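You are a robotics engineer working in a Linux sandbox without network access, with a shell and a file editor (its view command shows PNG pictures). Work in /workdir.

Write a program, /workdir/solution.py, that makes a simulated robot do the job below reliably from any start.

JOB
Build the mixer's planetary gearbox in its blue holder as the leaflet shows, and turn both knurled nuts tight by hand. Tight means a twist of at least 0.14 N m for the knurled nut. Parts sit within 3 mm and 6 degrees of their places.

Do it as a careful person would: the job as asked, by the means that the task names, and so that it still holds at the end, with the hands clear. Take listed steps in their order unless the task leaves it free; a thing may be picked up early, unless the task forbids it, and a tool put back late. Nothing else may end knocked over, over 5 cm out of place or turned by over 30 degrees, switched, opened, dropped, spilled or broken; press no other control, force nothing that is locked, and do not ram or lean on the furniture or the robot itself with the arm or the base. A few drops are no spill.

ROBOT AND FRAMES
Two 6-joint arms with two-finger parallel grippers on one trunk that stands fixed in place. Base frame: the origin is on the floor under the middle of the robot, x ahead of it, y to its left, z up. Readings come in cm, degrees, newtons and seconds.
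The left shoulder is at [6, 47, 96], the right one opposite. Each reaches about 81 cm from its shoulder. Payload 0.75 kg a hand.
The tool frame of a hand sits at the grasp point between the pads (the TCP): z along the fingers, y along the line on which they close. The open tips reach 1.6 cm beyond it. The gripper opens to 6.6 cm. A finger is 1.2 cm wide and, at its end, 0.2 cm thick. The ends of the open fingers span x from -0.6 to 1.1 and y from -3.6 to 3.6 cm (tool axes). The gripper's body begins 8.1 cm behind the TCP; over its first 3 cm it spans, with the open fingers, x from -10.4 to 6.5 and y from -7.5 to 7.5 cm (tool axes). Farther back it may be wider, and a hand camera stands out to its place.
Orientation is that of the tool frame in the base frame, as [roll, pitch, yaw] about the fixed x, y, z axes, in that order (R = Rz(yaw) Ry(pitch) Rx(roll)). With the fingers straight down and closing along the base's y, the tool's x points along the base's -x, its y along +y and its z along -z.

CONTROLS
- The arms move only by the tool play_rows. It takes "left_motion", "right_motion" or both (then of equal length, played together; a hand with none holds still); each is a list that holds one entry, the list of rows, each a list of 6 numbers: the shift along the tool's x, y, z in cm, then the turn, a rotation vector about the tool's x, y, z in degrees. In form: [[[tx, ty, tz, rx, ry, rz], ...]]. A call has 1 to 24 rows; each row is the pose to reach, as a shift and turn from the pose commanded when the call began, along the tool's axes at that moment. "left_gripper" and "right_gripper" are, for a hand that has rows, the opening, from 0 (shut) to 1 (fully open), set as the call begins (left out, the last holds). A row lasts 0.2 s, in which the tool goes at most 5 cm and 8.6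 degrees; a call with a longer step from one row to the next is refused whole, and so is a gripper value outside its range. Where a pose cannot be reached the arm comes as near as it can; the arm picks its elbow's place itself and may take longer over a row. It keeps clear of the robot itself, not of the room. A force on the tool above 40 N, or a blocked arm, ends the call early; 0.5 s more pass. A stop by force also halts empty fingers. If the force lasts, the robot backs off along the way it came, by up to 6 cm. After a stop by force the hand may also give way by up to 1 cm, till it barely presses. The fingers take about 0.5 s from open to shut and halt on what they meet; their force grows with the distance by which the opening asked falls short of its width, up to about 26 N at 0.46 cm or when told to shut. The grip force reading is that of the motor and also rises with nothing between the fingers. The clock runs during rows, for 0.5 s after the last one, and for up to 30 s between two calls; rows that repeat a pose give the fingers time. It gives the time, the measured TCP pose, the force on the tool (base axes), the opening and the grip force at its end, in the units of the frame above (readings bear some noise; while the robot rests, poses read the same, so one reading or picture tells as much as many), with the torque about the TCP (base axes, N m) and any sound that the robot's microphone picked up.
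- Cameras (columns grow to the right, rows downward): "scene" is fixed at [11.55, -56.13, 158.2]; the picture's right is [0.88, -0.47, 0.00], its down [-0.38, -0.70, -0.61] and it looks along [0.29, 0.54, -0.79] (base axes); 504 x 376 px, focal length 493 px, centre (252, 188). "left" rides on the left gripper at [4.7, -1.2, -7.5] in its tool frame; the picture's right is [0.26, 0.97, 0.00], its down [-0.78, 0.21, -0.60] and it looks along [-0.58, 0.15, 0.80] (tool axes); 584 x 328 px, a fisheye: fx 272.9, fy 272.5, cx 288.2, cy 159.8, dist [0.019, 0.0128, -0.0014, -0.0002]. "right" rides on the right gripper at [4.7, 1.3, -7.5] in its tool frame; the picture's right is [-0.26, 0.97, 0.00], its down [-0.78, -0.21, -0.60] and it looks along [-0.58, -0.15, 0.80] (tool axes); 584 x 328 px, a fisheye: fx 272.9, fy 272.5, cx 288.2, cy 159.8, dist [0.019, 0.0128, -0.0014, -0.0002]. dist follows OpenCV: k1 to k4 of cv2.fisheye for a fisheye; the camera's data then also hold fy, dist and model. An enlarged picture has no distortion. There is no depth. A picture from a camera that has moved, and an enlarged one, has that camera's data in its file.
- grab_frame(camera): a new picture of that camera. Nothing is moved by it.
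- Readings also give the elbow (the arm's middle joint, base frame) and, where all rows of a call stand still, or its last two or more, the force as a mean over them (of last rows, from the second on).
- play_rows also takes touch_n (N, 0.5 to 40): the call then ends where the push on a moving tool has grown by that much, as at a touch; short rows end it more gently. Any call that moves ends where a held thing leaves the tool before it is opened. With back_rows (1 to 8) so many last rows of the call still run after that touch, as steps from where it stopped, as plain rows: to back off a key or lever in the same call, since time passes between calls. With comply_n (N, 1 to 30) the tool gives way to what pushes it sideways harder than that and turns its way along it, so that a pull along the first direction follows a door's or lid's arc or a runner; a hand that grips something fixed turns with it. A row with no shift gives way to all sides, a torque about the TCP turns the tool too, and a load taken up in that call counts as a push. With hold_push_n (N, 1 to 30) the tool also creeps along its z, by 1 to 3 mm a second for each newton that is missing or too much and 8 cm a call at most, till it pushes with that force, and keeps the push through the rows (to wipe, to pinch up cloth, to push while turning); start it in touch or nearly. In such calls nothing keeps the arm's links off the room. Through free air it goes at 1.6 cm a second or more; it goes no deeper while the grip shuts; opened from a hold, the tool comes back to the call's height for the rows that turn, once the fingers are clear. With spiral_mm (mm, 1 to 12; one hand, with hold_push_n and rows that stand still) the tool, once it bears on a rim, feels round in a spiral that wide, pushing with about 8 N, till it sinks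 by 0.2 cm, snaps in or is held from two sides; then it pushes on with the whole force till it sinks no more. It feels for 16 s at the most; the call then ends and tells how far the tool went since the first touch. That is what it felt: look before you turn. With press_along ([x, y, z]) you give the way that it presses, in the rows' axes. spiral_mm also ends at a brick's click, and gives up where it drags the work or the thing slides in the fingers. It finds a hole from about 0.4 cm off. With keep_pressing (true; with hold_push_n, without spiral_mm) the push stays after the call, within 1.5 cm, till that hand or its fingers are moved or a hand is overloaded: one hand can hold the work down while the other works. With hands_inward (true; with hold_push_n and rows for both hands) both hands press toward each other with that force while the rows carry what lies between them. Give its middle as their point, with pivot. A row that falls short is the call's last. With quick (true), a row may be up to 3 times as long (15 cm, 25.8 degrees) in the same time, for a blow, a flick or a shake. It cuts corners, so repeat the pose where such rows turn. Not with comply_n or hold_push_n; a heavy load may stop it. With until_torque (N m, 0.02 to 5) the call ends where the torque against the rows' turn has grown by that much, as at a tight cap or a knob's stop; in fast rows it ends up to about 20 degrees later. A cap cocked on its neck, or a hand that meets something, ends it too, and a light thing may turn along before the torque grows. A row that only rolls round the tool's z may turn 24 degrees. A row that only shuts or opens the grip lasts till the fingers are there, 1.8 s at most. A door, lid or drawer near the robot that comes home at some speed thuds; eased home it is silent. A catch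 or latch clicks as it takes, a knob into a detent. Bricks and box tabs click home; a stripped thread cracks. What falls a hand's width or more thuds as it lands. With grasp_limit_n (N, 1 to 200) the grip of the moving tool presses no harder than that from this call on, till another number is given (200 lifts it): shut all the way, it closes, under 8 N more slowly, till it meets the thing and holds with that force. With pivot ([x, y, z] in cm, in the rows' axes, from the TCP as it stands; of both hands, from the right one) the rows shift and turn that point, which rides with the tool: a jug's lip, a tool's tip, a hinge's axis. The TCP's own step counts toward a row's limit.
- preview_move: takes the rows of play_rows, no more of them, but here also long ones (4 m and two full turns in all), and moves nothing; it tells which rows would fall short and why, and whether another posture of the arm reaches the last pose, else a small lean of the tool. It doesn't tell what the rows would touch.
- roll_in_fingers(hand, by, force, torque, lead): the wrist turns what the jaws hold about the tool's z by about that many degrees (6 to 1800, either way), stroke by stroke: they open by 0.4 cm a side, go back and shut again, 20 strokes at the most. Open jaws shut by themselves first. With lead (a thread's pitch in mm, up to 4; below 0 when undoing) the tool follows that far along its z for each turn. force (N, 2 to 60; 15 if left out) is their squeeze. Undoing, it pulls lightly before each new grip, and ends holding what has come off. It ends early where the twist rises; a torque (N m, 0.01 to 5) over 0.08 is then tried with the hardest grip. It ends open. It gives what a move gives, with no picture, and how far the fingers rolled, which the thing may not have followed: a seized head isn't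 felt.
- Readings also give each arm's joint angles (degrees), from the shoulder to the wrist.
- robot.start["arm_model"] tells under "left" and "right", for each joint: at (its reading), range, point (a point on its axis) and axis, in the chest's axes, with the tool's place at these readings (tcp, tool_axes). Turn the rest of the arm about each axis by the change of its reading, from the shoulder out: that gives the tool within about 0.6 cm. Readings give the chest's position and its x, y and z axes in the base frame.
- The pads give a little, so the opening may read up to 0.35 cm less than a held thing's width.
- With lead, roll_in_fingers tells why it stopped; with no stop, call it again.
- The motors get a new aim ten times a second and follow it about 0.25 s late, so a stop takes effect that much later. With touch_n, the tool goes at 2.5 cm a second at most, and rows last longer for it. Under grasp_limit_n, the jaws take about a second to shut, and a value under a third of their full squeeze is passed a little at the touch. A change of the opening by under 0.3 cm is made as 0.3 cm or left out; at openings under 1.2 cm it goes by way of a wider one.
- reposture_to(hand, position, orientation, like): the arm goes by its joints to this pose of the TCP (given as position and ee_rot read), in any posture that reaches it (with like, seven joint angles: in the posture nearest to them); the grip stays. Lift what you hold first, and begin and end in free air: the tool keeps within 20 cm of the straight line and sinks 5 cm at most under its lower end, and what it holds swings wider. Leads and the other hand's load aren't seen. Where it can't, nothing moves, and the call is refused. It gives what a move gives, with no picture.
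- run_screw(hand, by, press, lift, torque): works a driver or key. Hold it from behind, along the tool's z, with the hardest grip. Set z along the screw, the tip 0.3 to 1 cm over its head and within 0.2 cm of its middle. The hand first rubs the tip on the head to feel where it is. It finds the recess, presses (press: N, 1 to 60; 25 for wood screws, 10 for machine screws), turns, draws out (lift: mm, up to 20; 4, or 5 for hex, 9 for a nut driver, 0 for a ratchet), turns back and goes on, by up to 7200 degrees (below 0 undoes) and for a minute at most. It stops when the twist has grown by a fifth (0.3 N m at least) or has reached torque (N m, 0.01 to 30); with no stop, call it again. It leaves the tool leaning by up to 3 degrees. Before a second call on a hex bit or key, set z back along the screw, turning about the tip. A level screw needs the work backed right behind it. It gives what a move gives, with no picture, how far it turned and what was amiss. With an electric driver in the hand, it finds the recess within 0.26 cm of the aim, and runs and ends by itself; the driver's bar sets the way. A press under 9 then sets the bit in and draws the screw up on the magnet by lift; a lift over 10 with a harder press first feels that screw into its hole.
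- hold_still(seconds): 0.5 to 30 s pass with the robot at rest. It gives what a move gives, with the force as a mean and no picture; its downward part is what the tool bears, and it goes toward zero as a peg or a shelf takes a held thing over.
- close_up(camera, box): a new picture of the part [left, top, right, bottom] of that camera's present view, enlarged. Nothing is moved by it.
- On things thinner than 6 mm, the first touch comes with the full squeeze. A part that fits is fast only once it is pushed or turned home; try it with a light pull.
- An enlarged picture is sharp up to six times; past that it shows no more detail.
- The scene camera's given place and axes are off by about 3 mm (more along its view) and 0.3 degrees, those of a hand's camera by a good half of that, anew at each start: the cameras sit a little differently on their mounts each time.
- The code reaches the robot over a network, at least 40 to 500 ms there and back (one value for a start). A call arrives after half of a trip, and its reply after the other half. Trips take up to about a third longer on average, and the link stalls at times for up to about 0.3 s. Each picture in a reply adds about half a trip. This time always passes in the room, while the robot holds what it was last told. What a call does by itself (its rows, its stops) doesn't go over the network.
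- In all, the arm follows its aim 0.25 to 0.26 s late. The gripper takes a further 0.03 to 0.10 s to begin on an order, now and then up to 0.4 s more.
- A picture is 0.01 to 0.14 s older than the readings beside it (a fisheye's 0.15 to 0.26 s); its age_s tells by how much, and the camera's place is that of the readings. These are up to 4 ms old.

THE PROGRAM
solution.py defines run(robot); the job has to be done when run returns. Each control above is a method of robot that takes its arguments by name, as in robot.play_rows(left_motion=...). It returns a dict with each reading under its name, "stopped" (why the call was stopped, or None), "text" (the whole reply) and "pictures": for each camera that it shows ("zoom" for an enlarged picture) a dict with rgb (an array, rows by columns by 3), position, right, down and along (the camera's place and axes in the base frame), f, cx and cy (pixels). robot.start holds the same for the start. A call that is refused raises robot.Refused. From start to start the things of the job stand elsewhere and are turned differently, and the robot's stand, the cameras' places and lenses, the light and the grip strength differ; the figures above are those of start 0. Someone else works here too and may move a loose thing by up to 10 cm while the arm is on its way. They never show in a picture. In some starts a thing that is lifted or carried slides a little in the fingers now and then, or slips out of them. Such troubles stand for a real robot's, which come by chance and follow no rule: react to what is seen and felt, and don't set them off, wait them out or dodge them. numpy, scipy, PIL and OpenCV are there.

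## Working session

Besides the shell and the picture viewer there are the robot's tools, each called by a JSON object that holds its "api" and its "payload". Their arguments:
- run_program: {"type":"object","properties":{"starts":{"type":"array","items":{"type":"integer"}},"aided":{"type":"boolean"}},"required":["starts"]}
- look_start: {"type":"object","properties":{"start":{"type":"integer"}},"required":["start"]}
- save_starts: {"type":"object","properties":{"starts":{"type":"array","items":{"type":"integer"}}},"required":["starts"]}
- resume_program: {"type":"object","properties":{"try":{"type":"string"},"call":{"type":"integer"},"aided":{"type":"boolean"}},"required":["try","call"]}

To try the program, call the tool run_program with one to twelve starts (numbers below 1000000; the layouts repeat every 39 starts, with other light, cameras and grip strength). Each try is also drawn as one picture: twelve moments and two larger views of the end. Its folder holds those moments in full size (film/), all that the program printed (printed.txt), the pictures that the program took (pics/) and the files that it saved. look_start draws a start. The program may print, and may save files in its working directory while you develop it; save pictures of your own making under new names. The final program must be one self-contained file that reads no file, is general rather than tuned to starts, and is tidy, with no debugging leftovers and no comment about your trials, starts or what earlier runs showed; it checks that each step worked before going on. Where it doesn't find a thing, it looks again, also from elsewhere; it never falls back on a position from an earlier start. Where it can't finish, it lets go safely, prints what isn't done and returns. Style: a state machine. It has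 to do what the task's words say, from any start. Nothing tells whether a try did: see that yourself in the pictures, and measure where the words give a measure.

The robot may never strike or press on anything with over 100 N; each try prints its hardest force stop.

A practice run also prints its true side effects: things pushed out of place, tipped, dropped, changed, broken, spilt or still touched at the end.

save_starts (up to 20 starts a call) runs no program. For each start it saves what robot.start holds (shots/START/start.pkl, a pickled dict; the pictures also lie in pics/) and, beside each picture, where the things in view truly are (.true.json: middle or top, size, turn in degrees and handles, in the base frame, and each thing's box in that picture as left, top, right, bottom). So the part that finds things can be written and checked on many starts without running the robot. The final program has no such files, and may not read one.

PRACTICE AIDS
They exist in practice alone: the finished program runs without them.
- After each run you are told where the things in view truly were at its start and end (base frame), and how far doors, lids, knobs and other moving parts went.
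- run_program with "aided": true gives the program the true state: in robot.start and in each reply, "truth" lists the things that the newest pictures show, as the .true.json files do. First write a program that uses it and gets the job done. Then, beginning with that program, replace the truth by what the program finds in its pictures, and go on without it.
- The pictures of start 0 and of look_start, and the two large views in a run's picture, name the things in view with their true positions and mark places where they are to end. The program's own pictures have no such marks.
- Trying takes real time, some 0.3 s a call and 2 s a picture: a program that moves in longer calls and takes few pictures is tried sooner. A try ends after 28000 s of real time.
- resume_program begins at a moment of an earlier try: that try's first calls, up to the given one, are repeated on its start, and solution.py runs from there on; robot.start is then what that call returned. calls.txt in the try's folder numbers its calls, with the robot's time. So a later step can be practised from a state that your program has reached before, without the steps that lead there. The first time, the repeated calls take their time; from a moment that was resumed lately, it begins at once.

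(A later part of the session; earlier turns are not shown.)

```bash
cd /workdir; cat src/c_view.py src/d_parts.py
```

```text
# ----------------------------------------------------------------------------------------------
# Pictures, and fitting shapes to their edges.
# ----------------------------------------------------------------------------------------------


def camera_frame(picture):
    axes = np.stack([picture["right"], picture["down"], picture["along"]], 1)
    return pose(picture["position"], Rotation.from_matrix(axes).as_matrix())


class View:
    """A picture with its lens and the camera's best known pose."""

    def __init__(self, picture, frame=None):
        self.rgb = np.asarray(picture["rgb"])
        self.frame = camera_frame(picture) if frame is None else frame
        self.focal = np.array([picture["f"], picture.get("fy", picture["f"])])
        self.centre = np.array([picture["cx"], picture["cy"]]) - 0.5
        self.fisheye = picture["dist"] if picture.get("model") == "fisheye" else None
        self.size = np.array(self.rgb.shape[1::-1])
        self.blockers = []
        self.smooth = cv2.GaussianBlur(self.rgb.astype(np.float32), (0, 0), 0.8)

    @property
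    def eye(self):
        return self.frame[:3, 3]

    def tint(self):
        """How much redder and bluer than the green bench each pixel is, and how much lighter."""
        red, green, blue = np.moveaxis(np.log(self.smooth + 8), 2, 0)
        tint = np.stack([red - green, blue - green, green], -1)
        greenish = (tint[..., 0] < -0.07) & (np.abs(tint[..., 1] + 0.19) < 0.12) & (green > 4.2)
        return tint - (np.median(tint[greenish], 0) if greenish.any() else (-0.17, -0.19, 5.1))

    def project(self, points):
        local = (np.asarray(points, float) - self.eye) @ self.frame[:3, :3]
        if self.fisheye is None:
            return local[..., :2] / np.maximum(local[..., 2:], 1e-3) * self.focal + self.centre
        out = length(local[..., :2])[..., None] + 1e-9
        angle = np.arctan2(out, local[..., 2:])
        bent = angle * np.polyval([*self.fisheye[::-1], 1], angle ** 2)
        return local[..., :2] / out * bent * self.focal + self.centre

    def rays(self, pixels):
        flat = (np.asarray(pixels, float) - self.centre) / self.focal
        if self.fisheye is not None:
            bent = angle = length(flat)[..., None] + 1e-9
            for _ in range(6):
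                angle = bent / np.polyval([*self.fisheye[::-1], 1], angle ** 2)
            flat = flat / bent * np.tan(np.minimum(angle, 1.5))
        return unit(np.concatenate([flat, np.ones_like(flat[..., :1])], -1)) @ self.frame[:3, :3].T

    def on_level(self, pixels, z):
        rays = self.rays(pixels)
        return self.eye + rays * ((z - self.eye[2]) / np.minimum(rays[..., 2:], -1e-3))

    def inside(self, pixels, margin=0):
        return ((pixels >= margin) & (pixels <= self.size - 1 - margin)).all(-1)

    def scale(self, point):
        """Pixels to the cm at a point."""
        across = unit(np.cross(point - self.eye, self.frame[:3, 1]))
        return length(self.project(point + 0.1 * across) - self.project(point)) * 10

    def sample(self, pixels, image=None):
        pixels = np.asarray(pixels, np.float32)
        return cv2.remap(self.smooth if image is None else image, pixels[..., 0], pixels[..., 1],
                         cv2.INTER_LINEAR, borderMode=cv2.BORDER_REPLICATE)

    def sees(self, points, others=()):
        """Which points are in the picture and behind nothing."""
        seen = self.inside(self.project(points), 3)
        for shape, frame, grow in [*others, *self.blockers]:
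            back = inverse(frame)
            seen[seen] = ~shape.hides(carry(back, points[seen]), carry(back, self.eye), grow)
        return seen

    def edges(self, bodies, others=()):
        """Points of the bodies' visible edges, their pixels, and the edges' normals there."""
        points, tangents = [], []
        for shape, frame in bodies:
            local, along = shape.edges(carry(inverse(frame), self.eye))
            points.append(carry(frame, local))
            tangents.append(along @ frame[:3, :3].T)
        points, tangents = np.vstack(points), np.vstack(tangents)
        seen = self.sees(points, [(*body, -0.012) for body in bodies] + list(others))
        seen &= np.abs((unit(points - self.eye) * tangents).sum(1)) < 0.97
        points, tangents = points[seen], tangents[seen]
        pixels = self.project(points)
        along = unit(self.project(points + 0.01 * tangents) - pixels)
        return points, pixels, along[:, ::-1] * (1, -1)

    def steps_across(self, pixels, normals, reach):
        """Where the colour steps along each normal within so many pixels, and how clearly."""
        offsets = np.arange(-reach - 2.0, reach + 2.5)
        sideways = normals[:, ::-1] * (1, -1)
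        middle = pixels[:, None] + normals[:, None] * offsets[:, None]
        left, centre, right = (self.sample(middle + k * sideways[:, None]) for k in (-1.5, 0, 1.5))
        profile = (left + centre + right) / 3
        slope = length(profile[:, 2:] - profile[:, :-2]) / 2
        drift = length(right - left)[:, 2:-2] / 3
        before, here, after = slope[:, :-2], slope[:, 1:-1], slope[:, 2:]
        peak = (here > before) & (here >= after) & self.inside(middle[:, 2:-2], 2)
        place = offsets[2:-2] + 0.5 * (before - after) / np.minimum(before - 2 * here + after, -1e-6)
        clarity = here ** 2 / (here ** 2 + 25 + 4 * drift ** 2)
        return np.where(peak, place, 0), np.where(peak, clarity, 0)

    def best_shift(self, bodies, reach, others=(), grain=0.06):
        """The shift in pixels, within reach (cm), that lays the bodies' edges on the picture's."""
        points, pixels, normals = self.edges(bodies, others)
        if len(points) < 8:
            return np.zeros(2), 0.0
        scale = self.scale(points.mean(0))
        shrink = max(1.0, grain * scale)
        span = int(np.ceil(reach * scale / shrink))
        small = cv2.resize(cv2.GaussianBlur(self.smooth, (0, 0), 0.6 * shrink), None,
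                           fx=1 / shrink, fy=1 / shrink, interpolation=cv2.INTER_LINEAR)
        across, down = (cv2.Sobel(small, cv2.CV_32F, 1 - k, k) / 8 for k in (0, 1))
        xx, yy, xy = (across ** 2).sum(2), (down ** 2).sum(2), (across * down).sum(2)
        field = np.stack([xx - yy, 2 * xy]) / (xx + yy + 20)
        field = np.pad(field, ((0, 0), (span + 1, span + 1), (span + 1, span + 1)))
        cells = np.round((pixels + 0.5) / shrink + 0.5).astype(int)
        cells = np.clip(cells, 0, np.array(small.shape[1::-1]) + 1)
        doubled = np.stack([normals[:, 0] ** 2 - normals[:, 1] ** 2, 2 * normals.prod(1)], 1)
        score = np.zeros((2 * span + 1,) * 2, np.float32)
        for (x, y), (a, b) in zip(cells, doubled.astype(np.float32)):
            window = field[:, y:y + 2 * span + 1, x:x + 2 * span + 1]
            score += a * window[0] + b * window[1]
        y, x = np.unravel_index(score.argmax(), score.shape)
        return (np.array([x, y]) - span) * shrink, float(score.max() / len(cells))


@dataclass
class Fit:
    motion: np.ndarray
    spread: np.ndarray
    match: float
    count: int


def spread_of(shift, angle):
    """Covariance of a pose from its standard deviations of shift and of turn."""
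    return np.diag(np.r_[np.broadcast_to(shift, 3), np.broadcast_to(angle, 3)] ** 2 + 1e-10)


def pixel_rates(view, points, pivot):
    """How the points' pixels follow a nudge about the pivot."""
    pixels = view.project(points)
    by_shift = np.stack([view.project(points + 0.01 * axis) - pixels for axis in np.eye(3)], 2) * 100
    by_turn = np.cross((points - pivot)[:, None], by_shift) * RAD
    return np.concatenate([by_shift, by_turn], 2)


def fit(views, bodies, pivot, spread, others=(), search=0.0, reach=0.2, grain=0.06):
    """Move the bodies as one, within the given spread, till their edges lie on the pictures'."""
    stiffness = np.linalg.inv(spread)
    step = np.zeros(6)

    def moved():
        return [(shape, nudge(step, pivot) @ frame) for shape, frame in bodies]

    if search:
        shift, _ = views[0].best_shift(bodies, search, others, grain)
        points = views[0].edges(bodies, others)[0]
        if len(points):
            rates = pixel_rates(views[0], points, pivot).reshape(-1, 6)
            weight = 10 / len(points)
            step = np.linalg.solve(weight * rates.T @ rates + stiffness,
                                   weight * rates.T @ np.tile(shift, len(points)))
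    information, matches = stiffness, np.zeros(0)
    for width in (reach, reach / 2, reach / 4):
        found = []
        for view in views:
            points, pixels, normals = view.edges(moved(), others)
            if len(points) >= 6:
                window = max(3, int(round(width * view.scale(points.mean(0)))))
                rates = np.einsum("nk,nkj->nj", normals, pixel_rates(view, points, pivot + step[:3]))
                found.append((rates, window, *view.steps_across(pixels, normals, window)))
        change = np.zeros(6)
        for share in (0.5, 0.5, 0.35, 0.35, 0.25, 0.25, 0.2):
            information, pull, matches = stiffness.copy(), -stiffness @ (step + change), [np.zeros(0)]
            for rates, window, places, clarity in found:
                blur = max(0.8, share * window)
                misses = places - (rates @ change)[:, None]
                likely = clarity * np.exp(-0.5 * (misses / blur) ** 2)
                likely /= likely.sum(1, keepdims=True) + 0.2
                trust = 1 / (4 * blur ** 2)
                information += trust * (rates.T * likely.sum(1)) @ rates
                pull += trust * rates.T @ (likely * misses).sum(1)
                matches.append((clarity * (np.abs(misses) < 1.5)).max(1))
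            change += np.linalg.solve(information, pull)
            matches = np.concatenate(matches)
        step = np.r_[step[:3] + change[:3], turn_of(turn(change[3:]) @ turn(step[3:]))]
    match = float(matches.mean()) if len(matches) else 0.0
    return Fit(nudge(step, pivot), np.linalg.inv(information), match, len(matches))


# ----------------------------------------------------------------------------------------------
# The holder and the parts. Each frame lies on the axis, at the bottom; ears lie along its y.
# ----------------------------------------------------------------------------------------------


def rectangle(x, y):
    return np.array([[x, y], [-x, y], [-x, -y], [x, -y]])


def holder_shape():
    shape = Shape(0.2).box((-4.2, 4.2), (-5.5, 5.5), (0, 0.6)).outline(rectangle(4.17, 5.46), 0.58)
    shape.outline(rectangle(2.65, 3.1), 3.6).outline(rectangle(2.65, 3.1), 0.6)
    shape.outline(rectangle(0.5, 2.8) - (3.45, 0), 0.65).circle(1.0, 2.36)
    for side in (-1, 1):
        shape.box((side * 1.9, side * 2.65), (-3.1, 3.1), (0, 3.6))
        shape.box((-2.65, 2.65), (side * 2.35, side * 3.1), (0, 3.6))
        shape.line((side * 1.9, -3.1, 3.6), (side * 1.9, 3.1, 3.6))
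        shape.line((-1.7, side * 2.35, 3.6), (1.7, side * 2.35, 3.6))
    for corner, bolt in zip(rectangle(2.65, 3.1), rectangle(3.4, 4.7)):
        shape.line((*corner, 0.6), (*corner, 3.6))
        shape.outline(heading(np.arange(6) * 60.0)[:, :2] * 0.425 + bolt, 0.9)
        shape.tube(0.37, 0, 0.9, at=bolt)
    return shape


def add_ears(shape, low, high, holes=True):
    for side, at in zip((-1, 1), STUDS):
        angles = np.arange(-135.0, 136, 15) + 90 * side
        shape.tube(0.62, low, high, 0.28 * holes, at).barrel(0.62, low, high, at)
        shape.circle(0.62, low, at, angles).circle(0.62, high, at, angles)
        shape.box((-0.35, 0.35), (side * 2.7, side * 3.1), (low, high))
        if holes:
            shape.circle(0.37, high, at)
    return shape


def housing_shape():
    shape = add_ears(Shape().drum(2.8, 1.2, 2.32, 1.62), 1.2, 2.32, holes=False)
    shape.tube(1.7, 0, 1.42, 0.82).circle(1.7, 2.32).circle(1.62, 1.42).circle(0.82, 1.42)
    for at in STUDS:
        shape.pin(0.25, 2.32, 7.42, at)
    return shape


def ring_shape(height):
    return add_ears(Shape().drum(2.8, 0, height, 2.35), 0, height)


def cover_shape():
    shape = add_ears(Shape().drum(2.8, 0, 0.7, 0.55), 0, 0.7).drum(1.47, 0.7, 1.58, 1.12)
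    return shape.circle(1.2, 1.58).circle(0.55, 0.88)


def carrier_shape(pins, low, high, top, foot):
    shape = Shape(0.1).drum(2.15, low, high).tube(foot, 0, low).barrel(foot, 0.1, low)
    for at in pin_places(pins):
        shape.pin(0.29, high, top, at)
    return shape.circle(foot - 0.03, 0.1)


def pin_places(count):
    return heading(np.arange(count) * 360 / count)[:, :2] * 1.5


def bearing_shape(radius, height, bore, seal):
    shape = Shape(0.08).drum(radius, 0, height, bore).circle(bore + 0.02, height)
    return shape.circle(seal[0], height).circle(seal[1], height)


def planet_shape(height):
    shape = Shape(0.06).tube(0.85, 0, height, 0.3).teeth(18, 0.96, 0.78, height)
    shape.circle(0.38, height).barrel(0.97, 0, height)
    return shape.circle(0.97, 0, angles=np.arange(18) * 20.0)


def pinion_shape():
    shape = Shape(0.08).tube(0.55, 0, 1.0).teeth(12, 0.68, 0.48, 1.0).barrel(0.66, 0, 1.0)
    return shape.circle(0.66, 0, angles=np.arange(12) * 30.0).pin(0.39, 1.0, 3.8)


def nut_shape():
    shape = Shape(0.06).drum(1.0, 0.9, 1.9, 0.25).circle(0.31, 1.9)
    return shape.tube(0.59, 0, 0.9).barrel(0.59, 0, 0.9).circle(0.59, 0)


@dataclass(eq=False)
class Kind:
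    name: str
    shape: Shape
    colour: str
    height: float
    width: float  # between the fingers
    grip: float  # how low the fingertips come, above its bottom
    period: float  # the turn after which it looks the same, 0 for any
    eared: bool = False
    reversible: bool = False
    slant: float = 0.0  # from how far off the vertical it is best watched


STUDS = np.array([[0, -3.43], [0, 3.43]])
HOLDER = holder_shape()
HOUSING = Kind("housing", housing_shape(), "steel", 7.42, 5.6, 1.45, 180, eared=True)
LARGE_BEARING = Kind("large bearing", bearing_shape(1.6, 0.9, 0.76, (0.97, 1.42)), "red",
                     0.9, 3.2, 0.3, 0, reversible=True)
OUTPUT_CARRIER = Kind("output carrier", carrier_shape(4, 4.31, 4.85, 6.0, 0.73), "steel",
                      6.0, 4.3, 4.0, 90)
STEEL_PLANET = Kind("steel planet", planet_shape(1.2), "steel", 1.2, 1.8, 0.55, 20, reversible=True)
TALL_RING = Kind("tall black ring gear", ring_shape(2.0), "black", 2.0, 5.6, 0.7, 180, True, True)
BLACK_CARRIER = Kind("black planet carrier", carrier_shape(3, 1.36, 1.77, 2.6, 0.66), "black",
                     2.6, 4.3, 1.15, 120)
BRONZE_PLANET = Kind("bronze planet", planet_shape(0.9), "bronze", 0.9, 1.8, 0.3, 20, reversible=True)
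SHORT_RING = Kind("short bronze ring gear", ring_shape(1.4), "bronze", 1.4, 5.6, 0.3, 180, True, True)
PINION = Kind("motor pinion", pinion_shape(), "steel", 3.8, 0.78, 1.9, 30)
COVER = Kind("end cover", cover_shape(), "steel", 1.58, 5.6, 0.15, 180, eared=True)
SMALL_BEARING = Kind("small bearing", bearing_shape(1.1, 0.7, 0.4, (0.58, 0.985)), "red",
                     0.7, 2.2, 0.2, 0, reversible=True)
NUT = Kind("knurled nut", nut_shape(), "bronze", 1.9, 2.0, 0.85, 0)


# ----------------------------------------------------------------------------------------------
# The gripper, in the tool's frame.
# ----------------------------------------------------------------------------------------------

FULL_OPENING = 6.6
PINCH = np.array([0.3, 0, 1.15])
FINGER = [(1.6, -0.25, 0.85, 0, 0.2), (-1, -1.15, 1.38, 0.22, 1.35),
          (-4.5, -2.8, 2.0, 0.48, 2.9), (-8.1, -3.2, 2.9, 0.6, 3.6)]


@functools.lru_cache(maxsize=None)
def fingers(opening):
    """Both fingers, from their sections: height, least and most x, inner and outer y."""
    shape = Shape(0.08)
    for side in (-1, 1):
        sections = [np.array([(x, side * (opening / 2 + y), z) for x, y in
                              ((back, inner), (front, inner), (front, outer), (back, outer))])
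                    for z, back, front, inner, outer in FINGER]
        for lower, upper in itertools.pairwise(sections):
            shape.hull(np.vstack([lower, upper]))
        tip, above = sections[:2]
        shape.line(tip[0], tip[1]).line(tip[1], tip[2]).line(tip[0], above[0]).line(tip[2], above[2])
    return shape


def palm_shape():
    shape = Shape().box((-3.6, 3.6), (-7.5, 7.5), (-12, -8.1)).box((2, 6.7), (-3.6, 3.6), (-12, -6.9))
    shape.hull([(x, y, z) for y in (-2.4, 2.4)
                for x, z in ((-3, -8.1), (-10.5, -9.4), (-12, -12), (-9, -15), (-3, -15))])
    return shape.box((-4, 4), (-4, 4), (-24, -12))


PALM = palm_shape()
```

```bash
cd /workdir; cat src/e_arm.py src/f_world.py
```

```text
# ----------------------------------------------------------------------------------------------
# The arms.
# ----------------------------------------------------------------------------------------------

JOINTS = [0, 1, 3, 4, 5, 6]
SHOULDER = 1


class Trouble(Exception):
    """A step did not go as planned."""


class Chain:
    """The angles of an arm's six joints against the pose of its tool."""

    def __init__(self, model, chest):
        at = np.array(model["at"])[JOINTS]
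        _, self.shoulder, elbow, _, wrist, _ = np.array(model["point"])[JOINTS] + chest
        self.limits = np.array(model["range"])[JOINTS].T
        self.sense = np.sign(model["axis"][0][2])
        upper = elbow - self.shoulder
        self.upper, self.fore = length(upper), length(wrist - elbow)
        self.hand = length(model["tcp"] + chest - wrist)
        self.crook = math.atan2(upper @ heading(self.sense * at[0]), upper[2]) / RAD - at[1]

    def forward(self, angles):
        swing, shoulder, elbow, twist, bend, roll = angles
        base = about_z(self.sense * swing)
        fore = base @ about_y(shoulder + elbow)
        tool = fore @ about_z(self.sense * twist) @ about_y(bend) @ about_z(self.sense * roll)
        return pose(self.shoulder + self.upper * base @ about_y(shoulder + self.crook)[:, 2]
                    + self.fore * fore[:, 2] + self.hand * tool[:, 2], tool)

    def backward(self, tool):
        """The angles for a pose, with the elbow up and the wrist bent forward; None if too far."""
        x, y, z = tool[:3, 3] - self.hand * tool[:3, 2] - self.shoulder
        span = math.hypot(x, y, z)
        if not 10 < span < self.upper + self.fore:
            return None
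        swing = math.atan2(y, x) / RAD
        elbow = math.acos((span ** 2 - self.upper ** 2 - self.fore ** 2) / (2 * self.upper * self.fore))
        shoulder = math.atan2(math.hypot(x, y), z) - math.atan2(
            self.fore * math.sin(elbow), self.upper + self.fore * math.cos(elbow))
        wrist = (about_z(swing) @ about_y((shoulder + elbow) / RAD)).T @ tool[:3, :3]
        return np.array([self.sense * swing, shoulder / RAD - self.crook, elbow / RAD + self.crook,
                         self.sense * math.atan2(wrist[1, 2], wrist[0, 2]) / RAD,
                         math.acos(min(1.0, wrist[2, 2])) / RAD,
                         self.sense * math.atan2(wrist[2, 1], -wrist[2, 0]) / RAD])

    def nearest(self, tool, angles):
        """The angles for a pose that lies close to the one at the given angles."""
        for _ in range(4):
            rates = self.rates(angles)
            angles = angles + np.linalg.solve(rates.T @ rates + 1e-4 * np.eye(6),
                                              rates.T @ gap(tool, self.forward(angles)))
        return angles

    def rates(self, angles):
        here = self.forward(angles)
        return np.stack([gap(self.forward(angles + step), here) for step in np.eye(6) / 100], 1) * 100


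class Arm:
    """One arm. Its motors lag behind their aim and the tool lies off their readings; poses given
    to it and read from it are true ones, as well as the pictures have shown them."""

    def __init__(self, robot, name):
        self.robot, self.name = robot, name
        self.chain = Chain(robot.start["arm_model"][name], np.array(robot.start["chest position"]))
        self.note(robot.start)
        self.aim = self.chain.forward(self.angles)
        self.lens = View(robot.start["pictures"][name])
        self.given_mount = self.mount = inverse(self.aim) @ self.lens.frame
        self.offsets = np.zeros(6)
        self.correction = np.eye(4)
        self.lags = np.array([[-0.2, -1.8, -0.4, -0.3, -0.3, -0.5], [0.2, 0.2, 0.0, 0.3, 0.3, 0.5]])
        self.rising = np.ones(6, int)
        self.asked = FULL_OPENING

    def note(self, reply):
        rotation = Rotation.from_euler("xyz", reply[self.name + "_ee_rot"], degrees=True)
        self.angles = self.chain.nearest(pose(reply[self.name + "_position"], rotation.as_matrix()),
                                         np.array(reply[self.name + "_joint angles"])[JOINTS])
        self.opening = reply[self.name + "_opening"]
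        self.force = np.array(reply[self.name + "_wrist_force"])
        self.torque = np.array(reply[self.name + "_wrist_torque"])

    @property
    def tool(self):
        return self.tool_at(self.angles)

    def tool_at(self, angles):
        return self.correction @ self.chain.forward(angles + self.offsets)

    def angles_for(self, tool):
        angles = self.chain.backward(inverse(self.correction) @ tool)
        return None if angles is None else angles - self.offsets

    def strain(self, tool):
        """How awkward a pose is for the arm: 0 at ease, 1 or more where it must not be sent."""
        angles = self.angles_for(tool)
        if angles is None:
            return 9.0
        low, high = self.chain.limits
        room = np.minimum(angles - low, high - angles).min()
        return max(0.0, (12 - room) / 8, (50 - angles[2]) / 24, (30 - angles[4]) / 18,
                   (abs(angles[3]) - 100) / 40)

    def send(self, aims, **options):
        """Send the motors' aim through these poses. Returns why it was stopped, if it was."""
        for first in range(0, len(aims), 24):
            back = inverse(self.aim)
            rows = [[*(back @ aim)[:3, 3].tolist(), *turn_of((back @ aim)[:3, :3]).tolist()]
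                    for aim in aims[first:first + 24]]
            reply = self.robot.play_rows(**{self.name + "_motion": [rows]}, **options)
            self.note(reply)
            self.aim = aims[first + len(rows) - 1]
            if reply["stopped"]:
                self.aim = self.chain.forward(self.angles)
                return reply["stopped"]
        return None

    def follow(self, path, learn=0.5, **options):
        """Run the joints through these angles, leading each by its lag in the way that it goes."""
        aims, last, moved = [self.aim], self.angles, np.zeros(6, bool)
        lead = self.chain.nearest(self.aim, last) - last
        for angles in path:
            moving = np.abs(angles - last) > 0.015
            self.rising = np.where(moving, angles > last, self.rising)
            moved |= moving
            before, lead = lead, np.where(moved, self.lags[self.rising, np.arange(6)], lead)
            for stop in [last, angles] if abs(lead - before)[SHOULDER] > 0.6 else [angles]:
                aim = self.chain.forward(stop + lead)
                way = gap(aim, aims[-1])
                count = int(max(length(way[:3]) / 4.8, length(way[3:]) / 8.3)) + 1
                aims += [between(aims[-1], aim, (k + 1) / count) for k in range(count)]
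            last = angles
        stopped = self.send(aims[1:], **options)
        if stopped:
            raise Trouble(stopped)
        miss = np.clip(last - self.angles, -1, 1) * moved * learn
        self.lags[self.rising, np.arange(6)] += miss
        self.lags[1 - self.rising, np.arange(6)] += miss / 3

    def glide(self, path, pace=1.0, **options):
        """Follow a line of joint angles, easing in and out."""
        path = np.vstack([self.angles, path])
        tools = [self.chain.forward(angles) for angles in path]
        ways = np.array([gap(*pair) for pair in itertools.pairwise(tools)])
        marks = np.cumsum(np.r_[0, np.maximum(length(ways[:, :3]) / 3, length(ways[:, 3:]) / 7)])
        marks /= pace
        ease = min(marks[-1] / 2, 1.5)
        count = int(marks[-1] + 2 * ease) + 2
        speed = np.minimum(np.arange(count) + 0.7, np.arange(count)[::-1] + 0.3).clip(0, 2 * ease + 0.01)
        times = np.cumsum(speed) / speed.sum() * marks[-1]
        self.follow(np.stack([np.interp(times, marks, joint) for joint in path.T], 1), **options)

    def line(self, start, end):
        """Joint angles along the straight line between two poses."""
        way = gap(end, start)
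        count = int(max(length(way[:3]), length(way[3:]) / 3)) + 1
        path = [self.angles_for(between(start, end, (k + 1) / count)) for k in range(count)]
        if any(angles is None for angles in path):
            raise Trouble("out of reach")
        return path

    def slide(self, target, pace=0.6, **options):
        self.glide(self.line(self.tool, target), pace, **options)

    def miss(self, target, point):
        """Shift of a point of the tool, and turn, that are left to the target."""
        return np.r_[carry(target, point) - carry(self.tool, point), gap(target, self.tool)[3:]]

    def approach(self, target, point, learn=0.5):
        """One fine step. The shoulder has the most play, so it is not reversed for a trifle."""
        rates = self.chain.rates(self.angles + self.offsets)
        rates[:3] += np.cross(rates[3:].T * RAD, self.tool[:3, :3] @ point).T
        weights = np.array([50, 50, 25, 2, 2, 2])
        rates, miss = rates * weights[:, None], self.miss(target, point) * weights
        step = np.linalg.solve(rates.T @ rates + 0.3 * np.eye(6), rates.T @ miss)
        if -0.3 < step[SHOULDER] * (2 * self.rising[SHOULDER] - 1) < 0:
            rates[:, SHOULDER] = 0
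            step = np.linalg.solve(rates.T @ rates + 0.3 * np.eye(6), rates.T @ miss)
        self.follow([self.angles + step * share for share in (0.7, 1)], learn)

    def settle(self, target, point=PINCH, within=0.05):
        """Bring a point of the tool to where it lies in the target pose."""
        for _ in range(8):
            miss = self.miss(target, point)
            if length(miss[:2]) < within and abs(miss[2]) < 2 * within and length(miss[3:]) < 1.2:
                return True
            self.approach(target, point)
        return False

    def grip(self, opening, force=200):
        self.asked = float(np.clip(opening, 0, FULL_OPENING))
        return self.send([self.aim], grasp_limit_n=force,
                         **{self.name + "_gripper": self.asked / FULL_OPENING})

    def look(self, point, radius):
        """An enlarged picture of what lies round a point."""
        self.lens.frame = self.tool @ self.mount
        half = np.clip(radius * self.lens.scale(point), 49, self.lens.size[1] / 2)
        middle = np.clip(self.lens.project(point), half, self.lens.size - half)
        reply = self.robot.close_up(camera=self.name, box=[*(middle - half).tolist(),
                                                           *(middle + half).tolist()])
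        return self.view_of(reply["pictures"]["zoom"])

    def look_wide(self):
        return self.view_of(self.robot.grab_frame(camera=self.name)["pictures"][self.name])

    def correct(self, motion, view):
        """Take in that the world appeared in a view as if moved so."""
        back = inverse(motion)
        self.correction = back @ self.correction
        view.frame = back @ view.frame
        view.blockers = [(shape, back @ frame, grow) for shape, frame, grow in view.blockers]

    def view_of(self, picture):
        self.angles = self.chain.nearest(camera_frame(picture) @ inverse(self.given_mount), self.angles)
        view = View(picture, self.tool @ self.mount)
        view.blockers.append((fingers(round(self.opening, 1)), self.tool, 0.06))
        return view
# ----------------------------------------------------------------------------------------------
# What is known of the bench, and how the gripper gets at things on it.
# ----------------------------------------------------------------------------------------------

BENCH = 74.0
TRAVEL = BENCH + 13.5
DOWN = np.diag([-1.0, 1, -1])


@dataclass(eq=False)
class Thing:
    kind: Kind
    frame: np.ndarray
    fitted: bool = False

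    @property
    def body(self):
        return self.kind.shape, self.frame

    @property
    def middle(self):
        return carry(self.frame, UP * self.kind.height / 2)


class World:
    def __init__(self, holder):
        self.holder = holder
        self.things = []
        self.fixtures = []
        self.walls = Shape().box((0, 150), (-150, 150), (0, BENCH)).box((-40, 18), (-70, 70), (0, 89))

    def add_leaflet(self, right, left):
        foot = self.holder[0, 3] + 9.5
        self.walls.hull([(foot + x, y, BENCH + z) for y in (right, left)
                         for x, z in ((0, 0), (11, 32), (25, 0))])

    def gearbox(self):
        return [(HOLDER, self.holder)] + [thing.body for thing in self.things if thing.fitted]

    def bodies(self, but=None):
        return [(HOLDER, self.holder), *self.fixtures,
                *(thing.body for thing in self.things if thing is not but)]

    def obstacles(self, place, but=None):
        """Points on everything that stands round a place."""
        points = np.vstack([carry(frame, shape.skin) for shape, frame in self.bodies(but)])
        away = length(points[:, :2] - place[:2])
        return points[(away < 22) & (points[:, 2] > place[2] - 2.5)]

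    def clearance(self, tool, opening, points):
        """The gripper's room, less an allowance that grows with the distance from its tips."""
        hand = fingers(round(opening, 1))
        corners = np.vstack(hand.corners + PALM.corners)
        reach = length(corners - PINCH)
        corners = carry(tool, corners)
        room = (self.walls.distance(corners) - 0.07 * reach)[reach > opening / 2 + 2].min()
        local = carry(inverse(tool), points[points[:, 2] > corners[:, 2].min() - 0.03])
        allowance = 0.04 * np.maximum(1.6 - local[:, 2], 0)
        for shape, near in ((hand, (np.abs(local[:, 0]) < 4.2) & (local[:, 2] < 2.6)),
                            (PALM, local[:, 2] < -5.5)):
            near &= np.abs(local[:, 1]) < 8.5
            room = (shape.distance(local[near]) - allowance[near]).min(initial=room)
        return room


def grasp(kind, lean, yaw):
    """The tool's pose in the frame of a part that it holds. The fingers lean about the line on
    which they close: with the camera below them for a positive lean, else with it above."""
    rotation = about_z(yaw) @ about_y(-lean) @ DOWN
    height = kind.grip + 0.45 * abs(math.cos(lean * RAD)) + 0.55 * abs(math.sin(lean * RAD))
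    return pose(UP * height - rotation @ PINCH, rotation)


def stances(world, arm, kind, frame, opening, rise, but):
    """The cost of each lean and yaw at which the arm can hold a part that stands so."""
    points = world.obstacles(carry(frame, UP * kind.grip), but)
    own = carry(frame, kind.shape.skin)
    own = own[length(kind.shape.skin[:, :2]) > kind.width / 2 + 0.15] if kind.eared else own[:0]
    points = np.vstack([points, own])
    costs = {}
    for lean, yaw in itertools.product(range(-50, 51, 5), range(0, 360, 10)):
        tool = frame @ grasp(kind, lean, yaw)
        strain = max(arm.strain(tool), arm.strain(shifted(tool, UP * rise)))
        if strain < 1:
            room = min(world.clearance(tool, width, points)
                       for width in {opening, kind.width if kind.eared else opening})
            if room > 0.03:
                costs[lean, yaw] = 2 * strain ** 2 + 12 * max(0, 0.6 - room) ** 2
    return costs


@dataclass
class Plan:
    arm: Arm
    lean: float
    pick_yaw: float
    place_yaw: float
    cost: float


def plan_transfer(world, arms, thing, goal, rise):
    """The easiest way for one arm to take a part and bring it to the goal, or None."""
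    kind, plans = thing.kind, []
    for arm in arms:
        picks = stances(world, arm, kind, thing.frame, open_for(kind), 5, thing)
        places = stances(world, arm, kind, goal, kind.width + 0.5, rise, thing) if picks else {}
        for (lean, pick_yaw), (same, place_yaw) in itertools.product(picks, places):
            if lean == same and not (kind.eared and (pick_yaw - place_yaw) % 180):
                sight = ((lean + 26 - kind.slant) / 40) ** 2 + (lean / 32) ** 2
                plans.append(Plan(arm, lean, pick_yaw, place_yaw,
                                  picks[lean, pick_yaw] + places[lean, place_yaw] + sight))
    return min(plans, key=lambda plan: plan.cost, default=None)


def open_for(kind):
    return min(kind.width + 1.6, FULL_OPENING)


def lifted(arm, angles, level):
    """Raise the arm at its shoulder till the whole gripper is above a level."""
    corners = np.vstack([PINCH, *PALM.corners])
    angles = angles.copy()
    for _ in range(3):
        points = carry(arm.tool_at(angles), corners)
        lowest = points[points[:, 2].argmin()]
        angles[SHOULDER] -= max(0, level - lowest[2]) / length((lowest - arm.chain.shoulder)[:2]) / RAD
    return angles


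def travel(arm, target, hang=0.0, **options):
    """Go over everything on the bench to a pose."""
    start, end = arm.angles, arm.angles_for(target)
    if end is None:
        raise Trouble("out of reach")
    count = int(np.abs(end - start).max() / 5) + 2
    over = [lifted(arm, angles, TRAVEL + hang) for angles in np.linspace(start, end, count)]
    arm.glide([*np.linspace(start, over[0], 4)[1:], *over[1:], *np.linspace(over[-1], end, 4)[1:]],
              **options)


def viewpoint(arm, point, lean, yaw, distance):
    """The tool's pose from which its camera sees a point just ahead of the fingertips."""
    rotation = about_z(yaw) @ about_y(-lean) @ DOWN
    eye = arm.mount[:3, 3]
    return pose(point - rotation @ (eye + unit(np.array([1.0, 0, 1.6]) - eye) * distance), rotation)


def bearing(arm, point):
    way = point - arm.chain.shoulder
    return math.atan2(way[1], way[0]) / RAD


def find_viewpoint(world, arm, point, distance, lean, turned):
    """The viewpoint nearest to the wished lean and turn from the arm's own line, or None."""
    choices = sorted(itertools.product(range(-50, 51, 5), range(-90, 91, 10)),
                     key=lambda choice: math.hypot(choice[0] - lean, (choice[1] - turned) / 2))
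    points = world.obstacles(point)
    for lean, turned in choices:
        tool = viewpoint(arm, point, lean, bearing(arm, point) + turned + 180 * (lean < 0), distance)
        if arm.strain(tool) < 0.7 and world.clearance(tool, FULL_OPENING, points) > 2.5:
            return tool
    return None
```

```bash
cd /workdir; cat src/g_see.py src/h_job.py; cat dev/harness.py dev/t1.py dev/lib.py
```

```text
# ----------------------------------------------------------------------------------------------
# Finding the holder, and learning from it how the arms and cameras lie off their readings.
# ----------------------------------------------------------------------------------------------


def blobs(mask, least):
    count, labels, stats, middles = cv2.connectedComponentsWithStats(mask.astype(np.uint8))
    return [(labels == k, middles[k]) for k in range(1, count) if stats[k, 4] >= least]


def holder_guesses(view):
    """Places on the bench where something blue of about the holder's size lies."""
    redder, bluer, _ = np.moveaxis(view.tint, 2, 0)
    guesses = []
    for mask, middle in blobs((bluer > 0.15) & (bluer > redder + 0.13), 40):
        place = view.on_level(middle, BENCH + 1.5)
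        if 15 < mask.sum() / view.scale(place) ** 2 < 200 and abs(place[1]) < 30 and place[0] < 66:
            guesses.append(pose([*place[:2], BENCH]))
    return guesses


def fit_holder(view, frame, spread, search):
    first = fit([view], [(HOLDER, frame)], frame[:3, 3], spread, search=search, reach=0.6, grain=0.12)
    frame = first.motion @ frame
    second = fit([view], [(HOLDER, frame)], frame[:3, 3], spread, reach=0.25)
    second.motion = second.motion @ first.motion
    return second


def solve_offsets(arms, sights, seen):
    """Joint offsets of the arms, and the holder's pose, from sights of it: each the arm, its
    angles and the holder's pose in its camera's frame."""
    def holder_of(values):
        return pose(seen[:3, 3] + values[:3], yaw=yaw_of(seen) + values[3])

    def misses(values):
        offsets = dict(zip(arms, values[4:].reshape(-1, 6)))
        found = [values[:4] / (0.5, 0.5, 0.05, 0.4), values[4:] / 3]
        for arm, angles, holder in sights:
            believed = arm.chain.forward(angles + offsets[arm]) @ arm.mount @ holder
            found.append(gap(believed, holder_of(values)) / np.repeat([0.2, 0.4], 3))
        return np.concatenate(found)

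    values = least_squares(misses, np.zeros(4 + 6 * len(arms)), loss="soft_l1").x
    for arm, offsets in zip(arms, values[4:].reshape(-1, 6)):
        arm.offsets = offsets
    return holder_of(values)
# ----------------------------------------------------------------------------------------------
# The job.
# ----------------------------------------------------------------------------------------------


class Job:
    def __init__(self, robot):
        self.robot = robot
        self.arms = [Arm(robot, name) for name in ("left", "right")]
        self.world = None
        self.arm = None

    def park(self, arm):
        arm.correction = np.eye(4)
        travel(arm, pose(arm.chain.shoulder + (24, 0, 8), DOWN))

    def use(self, arm):
        if self.arm not in (None, arm):
            self.park(self.arm)
        self.arm = arm

    def scene_view(self, point=None, radius=0.0):
        whole = View(self.robot.start["pictures"]["scene"])
        if point is None:
            return View(self.robot.grab_frame(camera="scene")["pictures"]["scene"])
        half = np.minimum(whole.size / whole.size[1] * max(32, radius * whole.scale(point)), whole.size / 2)
        middle = np.clip(whole.project(point), half, whole.size - half)
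        box = [*(middle - half).tolist(), *(middle + half).tolist()]
        return View(self.robot.close_up(camera="scene", box=box)["pictures"]["zoom"])

    def find_holder(self):
        best = None
        for guess in holder_guesses(self.scene_view()):
            view = self.scene_view(guess[:3, 3], 9)
            found = fit_holder(view, guess, spread_of([3, 3, 0.01], [0.01, 0.01, 1]), 5)
            if best is None or found.match > best[0]:
                best = found.match, found.motion @ guess
        self.world = World(pose([*best[1][:2, 3], BENCH], yaw=yaw_of(best[1])))

    def calibrate(self):
        world, seen, sights = self.world, self.world.holder, []
        for arm in self.arms:
            self.use(arm)
            stands = [(28, 25, 0), (22, 30, 35), (22, 30, -35), (22, 5, 0), (21, -20, 30), (19, -35, 20), (19, -30, -25)]
            for distance, lean, turned in stands:
                target = find_viewpoint(world, arm, world.holder[:3, 3] + 2 * UP, distance, lean, turned)
                if target is None:
                    continue
                travel(arm, target)
                known = any(arm is sight[0] for sight in sights)
                view = arm.look(world.holder[:3, 3] + 2 * UP, 9 if known else 14)
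                found = fit_holder(view, world.holder, spread_of(1, 2) if known else spread_of(2, 4), 2.5 if known else 6)
                note("holder", arm.name, found.match, gap(found.motion @ world.holder, world.holder))
                if found.match > 0.55:
                    sights.append((arm, arm.angles, inverse(view.frame) @ found.motion @ world.holder))
                    world.holder = solve_offsets(self.arms, sights, seen)
                if distance == 28 or lean == -35:
                    self.find_fingers(arm)
            note(arm.offsets, world.holder[:3, 3], yaw_of(world.holder))

    def find_fingers(self, arm):
        view = arm.look(carry(arm.tool, [0.3, 0, 1]), 4.5)
        view.blockers, view.frame = [], arm.mount
        found = fit([view], [(fingers(round(arm.opening, 1)), np.eye(4))], np.zeros(3), spread_of(0.2, 0.01), reach=0.35)
        note("fingers", found.match, found.motion[:3, 3])

    def locate(self, arm, thing, search):
        """Look at a loose part; correct where it lies and how the arm stands to the bench."""
        kind = thing.kind
        view = arm.look(thing.middle, max(kind.height, kind.width + 2.5 * kind.eared) * 0.6 + search + 0.6)
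        others = [(*body, 0.05) for body in self.world.bodies(thing)]
        turns = np.arange(0, kind.period, 7) if 0 < kind.period <= 30 and search > 0.5 else [0]
        tries = []
        for angle in turns:
            frame = thing.frame @ pose(yaw=angle)
            spread = spread_of([search, search, 0.4], [0.6, 0.6, 4 if kind.period else 0.01])
            found = fit([view], [(kind.shape, frame)], thing.middle, spread, others, search, 0.2, 0.05)
            tries.append((found.match, found.motion @ frame))
        match, frame = max(tries, key=lambda entry: entry[0])
        note("locate", kind.name, match, gap(frame, thing.frame))
        thing.frame = pose([*frame[:2, 3], thing.frame[2, 3]], yaw=yaw_of(frame))
        arm.correct(frame @ inverse(thing.frame), view)
        return match

    def pick(self, thing, plan):
        arm, kind = plan.arm, thing.kind
        self.use(arm)
        tool = thing.frame @ grasp(kind, plan.lean, plan.pick_yaw)
        yaw = yaw_of(thing.frame) + plan.pick_yaw

        def target(height=0.0):
            turned = plan.pick_yaw if kind.eared else yaw - yaw_of(thing.frame)
            return shifted(thing.frame @ grasp(kind, plan.lean, turned), UP * height)

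        above = kind.height - kind.grip + 2.5
        back = -heading(yaw) * above * max(0, math.tan(plan.lean * RAD) - 0.2)
        arm.correction = np.eye(4)
        travel(arm, shifted(target(above), back), **{arm.name + "_gripper": 1.0})
        self.locate(arm, thing, 1.5)
        arm.grip(open_for(kind))
        near = min(1.2, above - 2)
        arm.glide(arm.line(arm.tool, target(above - 1.7)) + arm.line(target(above - 1.7), target(near)), 0.5)
        self.locate(arm, thing, 0.4)
        arm.settle(target(0.4), within=0.1)
        arm.settle(target(), within=0.07)
        note("at", arm.miss(target(), PINCH))
        self.grip = inverse(arm.tool) @ thing.frame
        arm.grip(0, 12)
        arm.grip(0)
        self.grip[1, 3] -= carry(self.grip, UP * (kind.grip + 0.5))[1]
        note("opening", arm.opening)
        arm.slide(shifted(arm.tool, UP * 5), 0.5)
        self.check_grip(arm, thing)

    def check_grip(self, arm, thing, view=None):
        kind = thing.kind
        thing.frame = arm.tool @ self.grip
        if view is None:
            view = arm.look(thing.middle, max(kind.height, kind.width + 2.5 * kind.eared) * 0.55 + 0.5)
        found = fit([view], [thing.body], carry(arm.tool, PINCH), spread_of(0.15, [1.5, 1.5, 3 if kind.period else 0.01]), reach=0.15)
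        note("grip", found.match, gap(found.motion @ thing.frame, thing.frame), np.sqrt(np.diag(found.spread)))
        thing.frame = found.motion @ thing.frame
        self.grip = inverse(arm.tool) @ thing.frame

    def sight_gearbox(self, arm, point, radius, held=None, search=0.0):
        view = arm.look(point, radius)
        others = [(held.kind.shape, arm.tool @ self.grip, 0.08)] if held else []
        found = fit([view], self.world.gearbox(), point, spread_of(0.4, 0.7), others, search, 0.25)
        note("gearbox", found.match, found.count, gap(found.motion @ pose(point), pose(point)))
        arm.correct(found.motion, view)
        return view

    def refit(self, view, thing, others, spread, reach=0.12):
        found = fit([view], [thing.body], thing.middle, spread, others + [(*body, 0.02) for body in self.world.bodies(thing)], reach=reach)
        note("refit", thing.kind.name, found.match, found.count, gap(found.motion @ thing.frame, thing.frame))
        thing.frame = found.motion @ thing.frame
        return found.match

    def place(self, thing, plan, seat, entry, release, host):
        arm, kind = plan.arm, thing.kind
        arm.correction = np.eye(4)
        wished = seat() @ grasp(kind, plan.lean, plan.place_yaw)
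        foot = lambda: self.grip[:3, 3]

        def target(height):
            goal = shifted(seat(), UP * height)
            turned = yaw_of(inverse(goal) @ wished @ self.grip)
            return goal @ pose(yaw=180 * round(turned / 180) if kind.eared else turned) @ inverse(self.grip)

        travel(arm, target(max(entry + 1.5, BENCH + 10.5 - seat()[2, 3] - kind.grip)), kind.grip + 0.5)
        for height, search in ((entry + 0.5, 1.0), (entry + 0.25, 0), (entry + 0.2, 0)):
            view = self.sight_gearbox(arm, seat()[:3, 3] + UP * entry, 5.5, thing, search)
            self.check_grip(arm, thing, view)
            if host:
                self.refit(view, host, [], spread_of([0.04, 0.04, 0.02], [0.3, 0.3, 3]))
            note("miss", arm.miss(target(height), foot()))
            if search:
                above = arm.tool[2, 3] - target(0)[2, 3]
                arm.glide(arm.line(arm.tool, target(above)) + arm.line(target(above), target(height + 0.3)), 0.4)
            arm.settle(target(height), foot())
        height = entry + 0.2
        while height > release:
            height = max(release, height - (0.25 if height > entry - 0.4 else 0.5))
            arm.approach(target(height), foot(), 0.2)
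            miss = arm.miss(target(height), foot())
            note("down", height, miss, arm.force)
            if miss[2] < -0.3:
                break
        self.sight_gearbox(arm, seat()[:3, 3] + UP * entry, 5.5, thing)
        arm.grip(kind.width + 0.5)
        goal = shifted(target(0), 0) @ self.grip
        arm.slide(shifted(arm.tool, UP * max(3, BENCH + 11.5 - arm.tool[2, 3])), 0.4)
        arm.grip(FULL_OPENING)
        thing.frame = goal
        view = self.sight_gearbox(arm, goal[:3, 3], 5.5, search=0.6)
        self.refit(view, thing, [], spread_of(0.1, [1, 1, 5 if kind.period else 0.01]), 0.2)
        thing.fitted = True
# ---- development harness ----
import pickle, time, os, traceback
np.set_printoptions(precision=2, suppress=True, linewidth=220)
class DBG: n=0; views=[]; log=[]; robot=None; t0=time.time(); truth={}; last=None
def note(*a):
    print('%d:'%DBG.n, *[('%.2f'%x if isinstance(x,(float,np.floating)) else x) for x in a])
class Proxy:
    def __init__(s,r): s._r=r; s.start=r.start; s.Refused=r.Refused; s._truth(r.start)
    def _truth(s,r):
        if r.get('truth'): DBG.last=r['truth']
    def __getattr__(s,name):
        f=getattr(s._r,name)
        def call(**k):
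            DBG.n+=1; r=f(**k); s._truth(r)
            ex=[l for l in r['text'].split('\n') if not l.startswith(('left_','right_','chest','time_s','truth')) and 'joints allow' not in l and 'cx and cy' not in l and 'stops so far' not in l]
            if ex and name not in('close_up','grab_frame'): print('%d: !!'%DBG.n,name,ex)
            DBG.log.append(dict(n=DBG.n,name=name,args=k,r={a:b for a,b in r.items() if a not in('pictures','text')}))
            return r
        return call
_init=View.__init__
def _vinit(s,picture,frame=None):
    _init(s,picture,frame); s.n=DBG.n; s.marks=[]; s.meta={k:v for k,v in picture.items() if k!='rgb'}
    flush_views(); DBG.views.append(s)
View.__init__=_vinit
def flush_views(keep=3):
    while len(DBG.views)>keep:
        v=DBG.views.pop(0)
        if not v.marks: continue
        im=cv2.resize((255*(v.rgb/255.)**.8).astype(np.uint8),None,fx=1.5,fy=1.5,interpolation=cv2.INTER_CUBIC)
        for k,px in enumerate(v.marks[-4:]):
            for u in (px+.5)*1.5-.5: cv2.circle(im,tuple(np.round(u*16).astype(int).tolist()),13,[(255,0,0),(0,255,255),(255,0,255),(255,255,0)][k],-1,cv2.LINE_AA,4)
        cv2.imwrite('dbg_%04d.jpg'%v.n,im[...,::-1])
_fit=fit
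def fit(views,bodies,pivot,spread,others=(),*a,**k):
    r=_fit(views,bodies,pivot,spread,others,*a,**k)
    for v in views:
        key=tuple(id(b[0]) for b in bodies); px=v.edges([(s,r.motion@f) for s,f in bodies],others)[1]
        if getattr(v,'key',None)==key:
            if r.match>=v.best: v.marks[-1]=px; v.best=r.match
        else: v.marks.append(px); v.key=key; v.best=r.match
        DBG.log.append(dict(fit=v.n,meta=v.meta,frame=v.frame,bodies=[(shape_name(s),f) for s,f in bodies],others=[(shape_name(s),f,g) for s,f,g in [*others,*v.blockers]],motion=r.motion,match=r.match))
    return r
KINDS_BY={'gearbox housing':HOUSING,'large ball bearing':LARGE_BEARING,'output carrier':OUTPUT_CARRIER,'steel planet gear':STEEL_PLANET,'tall black ring gear':TALL_RING,'black planet carrier':BLACK_CARRIER,'bronze planet gear':BRONZE_PLANET,'short bronze ring gear':SHORT_RING,'motor pinion':PINION,'gearbox end cover':COVER,'small ball bearing':SMALL_BEARING,'knurled nut':NUT}
def shape_name(s):
    for n,k in globals().items():
        if k is s or (isinstance(k,Kind) and k.shape is s): return n
    return round(2*abs(s.corners[0][0][1]),1) if len(s.corners)==6 else None
def true_thing(x):
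    k=KINDS_BY[x['name']]; return Thing(k,pose([*x['centre'][:2],x['foot_top_z'][0]],yaw=x['yaw']+90*k.eared))
def show_truth(kind):
    for x in DBG.last or []:
        if KINDS_BY.get(x['name']) is kind: print('   truth',x['centre'],x['foot_top_z'],'yaw',x['yaw'],'tilt',x['tilt'])
def dump(job):
    flush_views(0); pickle.dump(DBG.log,open('log.pkl','wb')); print('real %.0f s, cpu %.0f s, calls %d'%(time.time()-DBG.t0,time.process_time(),DBG.n))
_follow=Arm.follow
def _f(s,path,learn=0.5,**k):
    q0=s.angles.copy(); lg=s.lags.copy()
    try: return _follow(s,path,learn,**k)
    finally: DBG.log.append(dict(follow=DBG.n,arm=s.name,q0=q0,goal=np.array(path[-1]),q=s.angles.copy(),lead=s.chain.nearest(s.aim,s.angles)-s.angles,lags=lg,rising=s.rising.copy(),force=s.force,n=len(path)))
Arm.follow=_f
def run(robot):
    robot=Proxy(robot); job=Job(robot)
    try:
        for arm in job.arms: job.park(arm)
        job.find_holder(); w=job.world; note(w.holder[:3,3]); w.add_leaflet(w.holder[1,3]-26,w.holder[1,3]+24)
        seen={}
        for x in robot.start['truth']+DBG.last:
            if x['name'] in KINDS_BY: seen[x['name'],tuple(x['centre'])]=x
        w.things=[true_thing(x) for x in seen.values()]; print(len(w.things))
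        job.calibrate()
        arm=job.arm
        for o in (4,2,1,0.4,0,6.6): arm.grip(o); job.find_fingers(arm); note(arm.opening)
        get=lambda k:[t for t in w.things if t.kind is k and not t.fitted][0]
        H=get(HOUSING)
        for thing,seat,entry,release,host in ((H,lambda:w.holder@pose([0,0,2.4]),1.2,0,None),(get(LARGE_BEARING),lambda:H.frame@pose([0,0,1.42]),.9,.7,H)):
            plan=plan_transfer(w,job.arms,thing,seat(),entry+3); print(thing.kind.name,plan.arm.name,plan.lean,plan.pick_yaw,plan.place_yaw,plan.cost)
            job.pick(thing,plan); job.place(thing,plan,seat,entry,release,host); note(thing.frame[:3,3]); show_truth(thing.kind)
    except Exception: traceback.print_exc()
    finally: dump(job)
import sys,glob,pickle,json,os; sys.path.insert(0,'/workdir'); sys.path.insert(0,'/workdir/dev')
from off import *
for _f in sorted(glob.glob('/workdir/src/*.py')): exec(compile(open(_f).read(),_f,'exec'))
def draw(view,bodies,others=(),z=1.0,col=(255,0,0),im=None,gamma=.8):
    if im is None:
        im=cv2.resize((255*(view.rgb/255.)**gamma).astype(np.uint8),None,fx=z,fy=z,interpolation=cv2.INTER_CUBIC)
    _,px,_=view.edges(bodies,others)
    for u in (px+.5)*z-.5: cv2.circle(im,tuple(np.round(u*16).astype(int)),12,col,-1,cv2.LINE_AA,4)
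    return im
def shapefit(build,par,free,obs,prior,rounds=4,verbose=True):
    """obs: list of [view, frame]; fits the free parameters of build(par) and each frame"""
    par=dict(par)
    for it in range(rounds):
        sh=build(par); n=len(free); A=np.eye(n)*4; b=np.zeros(n); ms=[]
        sp=sh.spacing
        for o in obs:
            v,T=o
            f=fit([v],[(sh,T)],T[:3,3],prior,reach=.15 if it<2 else .08); o[1]=T=f.motion@T; ms.append(f.match)
            eye=carry(inverse(T),v.eye); L,_=sh.edges(eye); pts,px,nr=v.edges([(sh,T)])
            if len(pts)<10: continue
            from scipy.spatial import cKDTree
            idx=cKDTree(carry(T,L)).query(pts)[1]
            Jp=np.zeros((len(pts),n))
            for k,name in enumerate(free):
                for e in (1e-4,-1e-4):
                    L2,_=build({**par,name:par[name]+e}).edges(eye)
                    if len(L2)==len(L): Jp[:,k]=((v.project(carry(T,L2[idx]))-px)*nr).sum(1)/e; break
            Jc=np.einsum('nk,nkj->nj',nr,pixel_rates(v,pts,T[:3,3]))
            w=int(max(3,(.1 if it<rounds-3 else .04)*v.scale(T[:3,3])))
            pl,cl=v.steps_across(px,nr,w); lk=cl*np.exp(-.5*(pl/(w/2.5))**2); lk/=lk.sum(1,keepdims=True)+.2
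            W=lk.sum(1); r=(lk*pl).sum(1)
            C=(Jc.T*W)@Jc+np.linalg.inv(prior)*4; B=(Jp.T*W)@Jc
            A+=(Jp.T*W)@Jp-B@np.linalg.solve(C,B.T); b+=Jp.T@r-B@np.linalg.solve(C,Jc.T@r)
        dp=np.linalg.solve(A,b)
        for k,name in enumerate(free): par[name]+=dp[k]
    if verbose: print(' '.join(f'{k}={par[k]:.3f}' for k in free),'match %.2f'%np.mean(ms))
    return par
def loadpic(d,n):
    f=glob.glob(f'{d}/pics/{n:03d}_*.png')[0]; c=json.load(open(f[:-4]+'.json')); c={k:(np.array(v) if isinstance(v,list) else v) for k,v in c.items()}
    c['rgb']=cv2.imread(f)[...,::-1].copy(); return c
```

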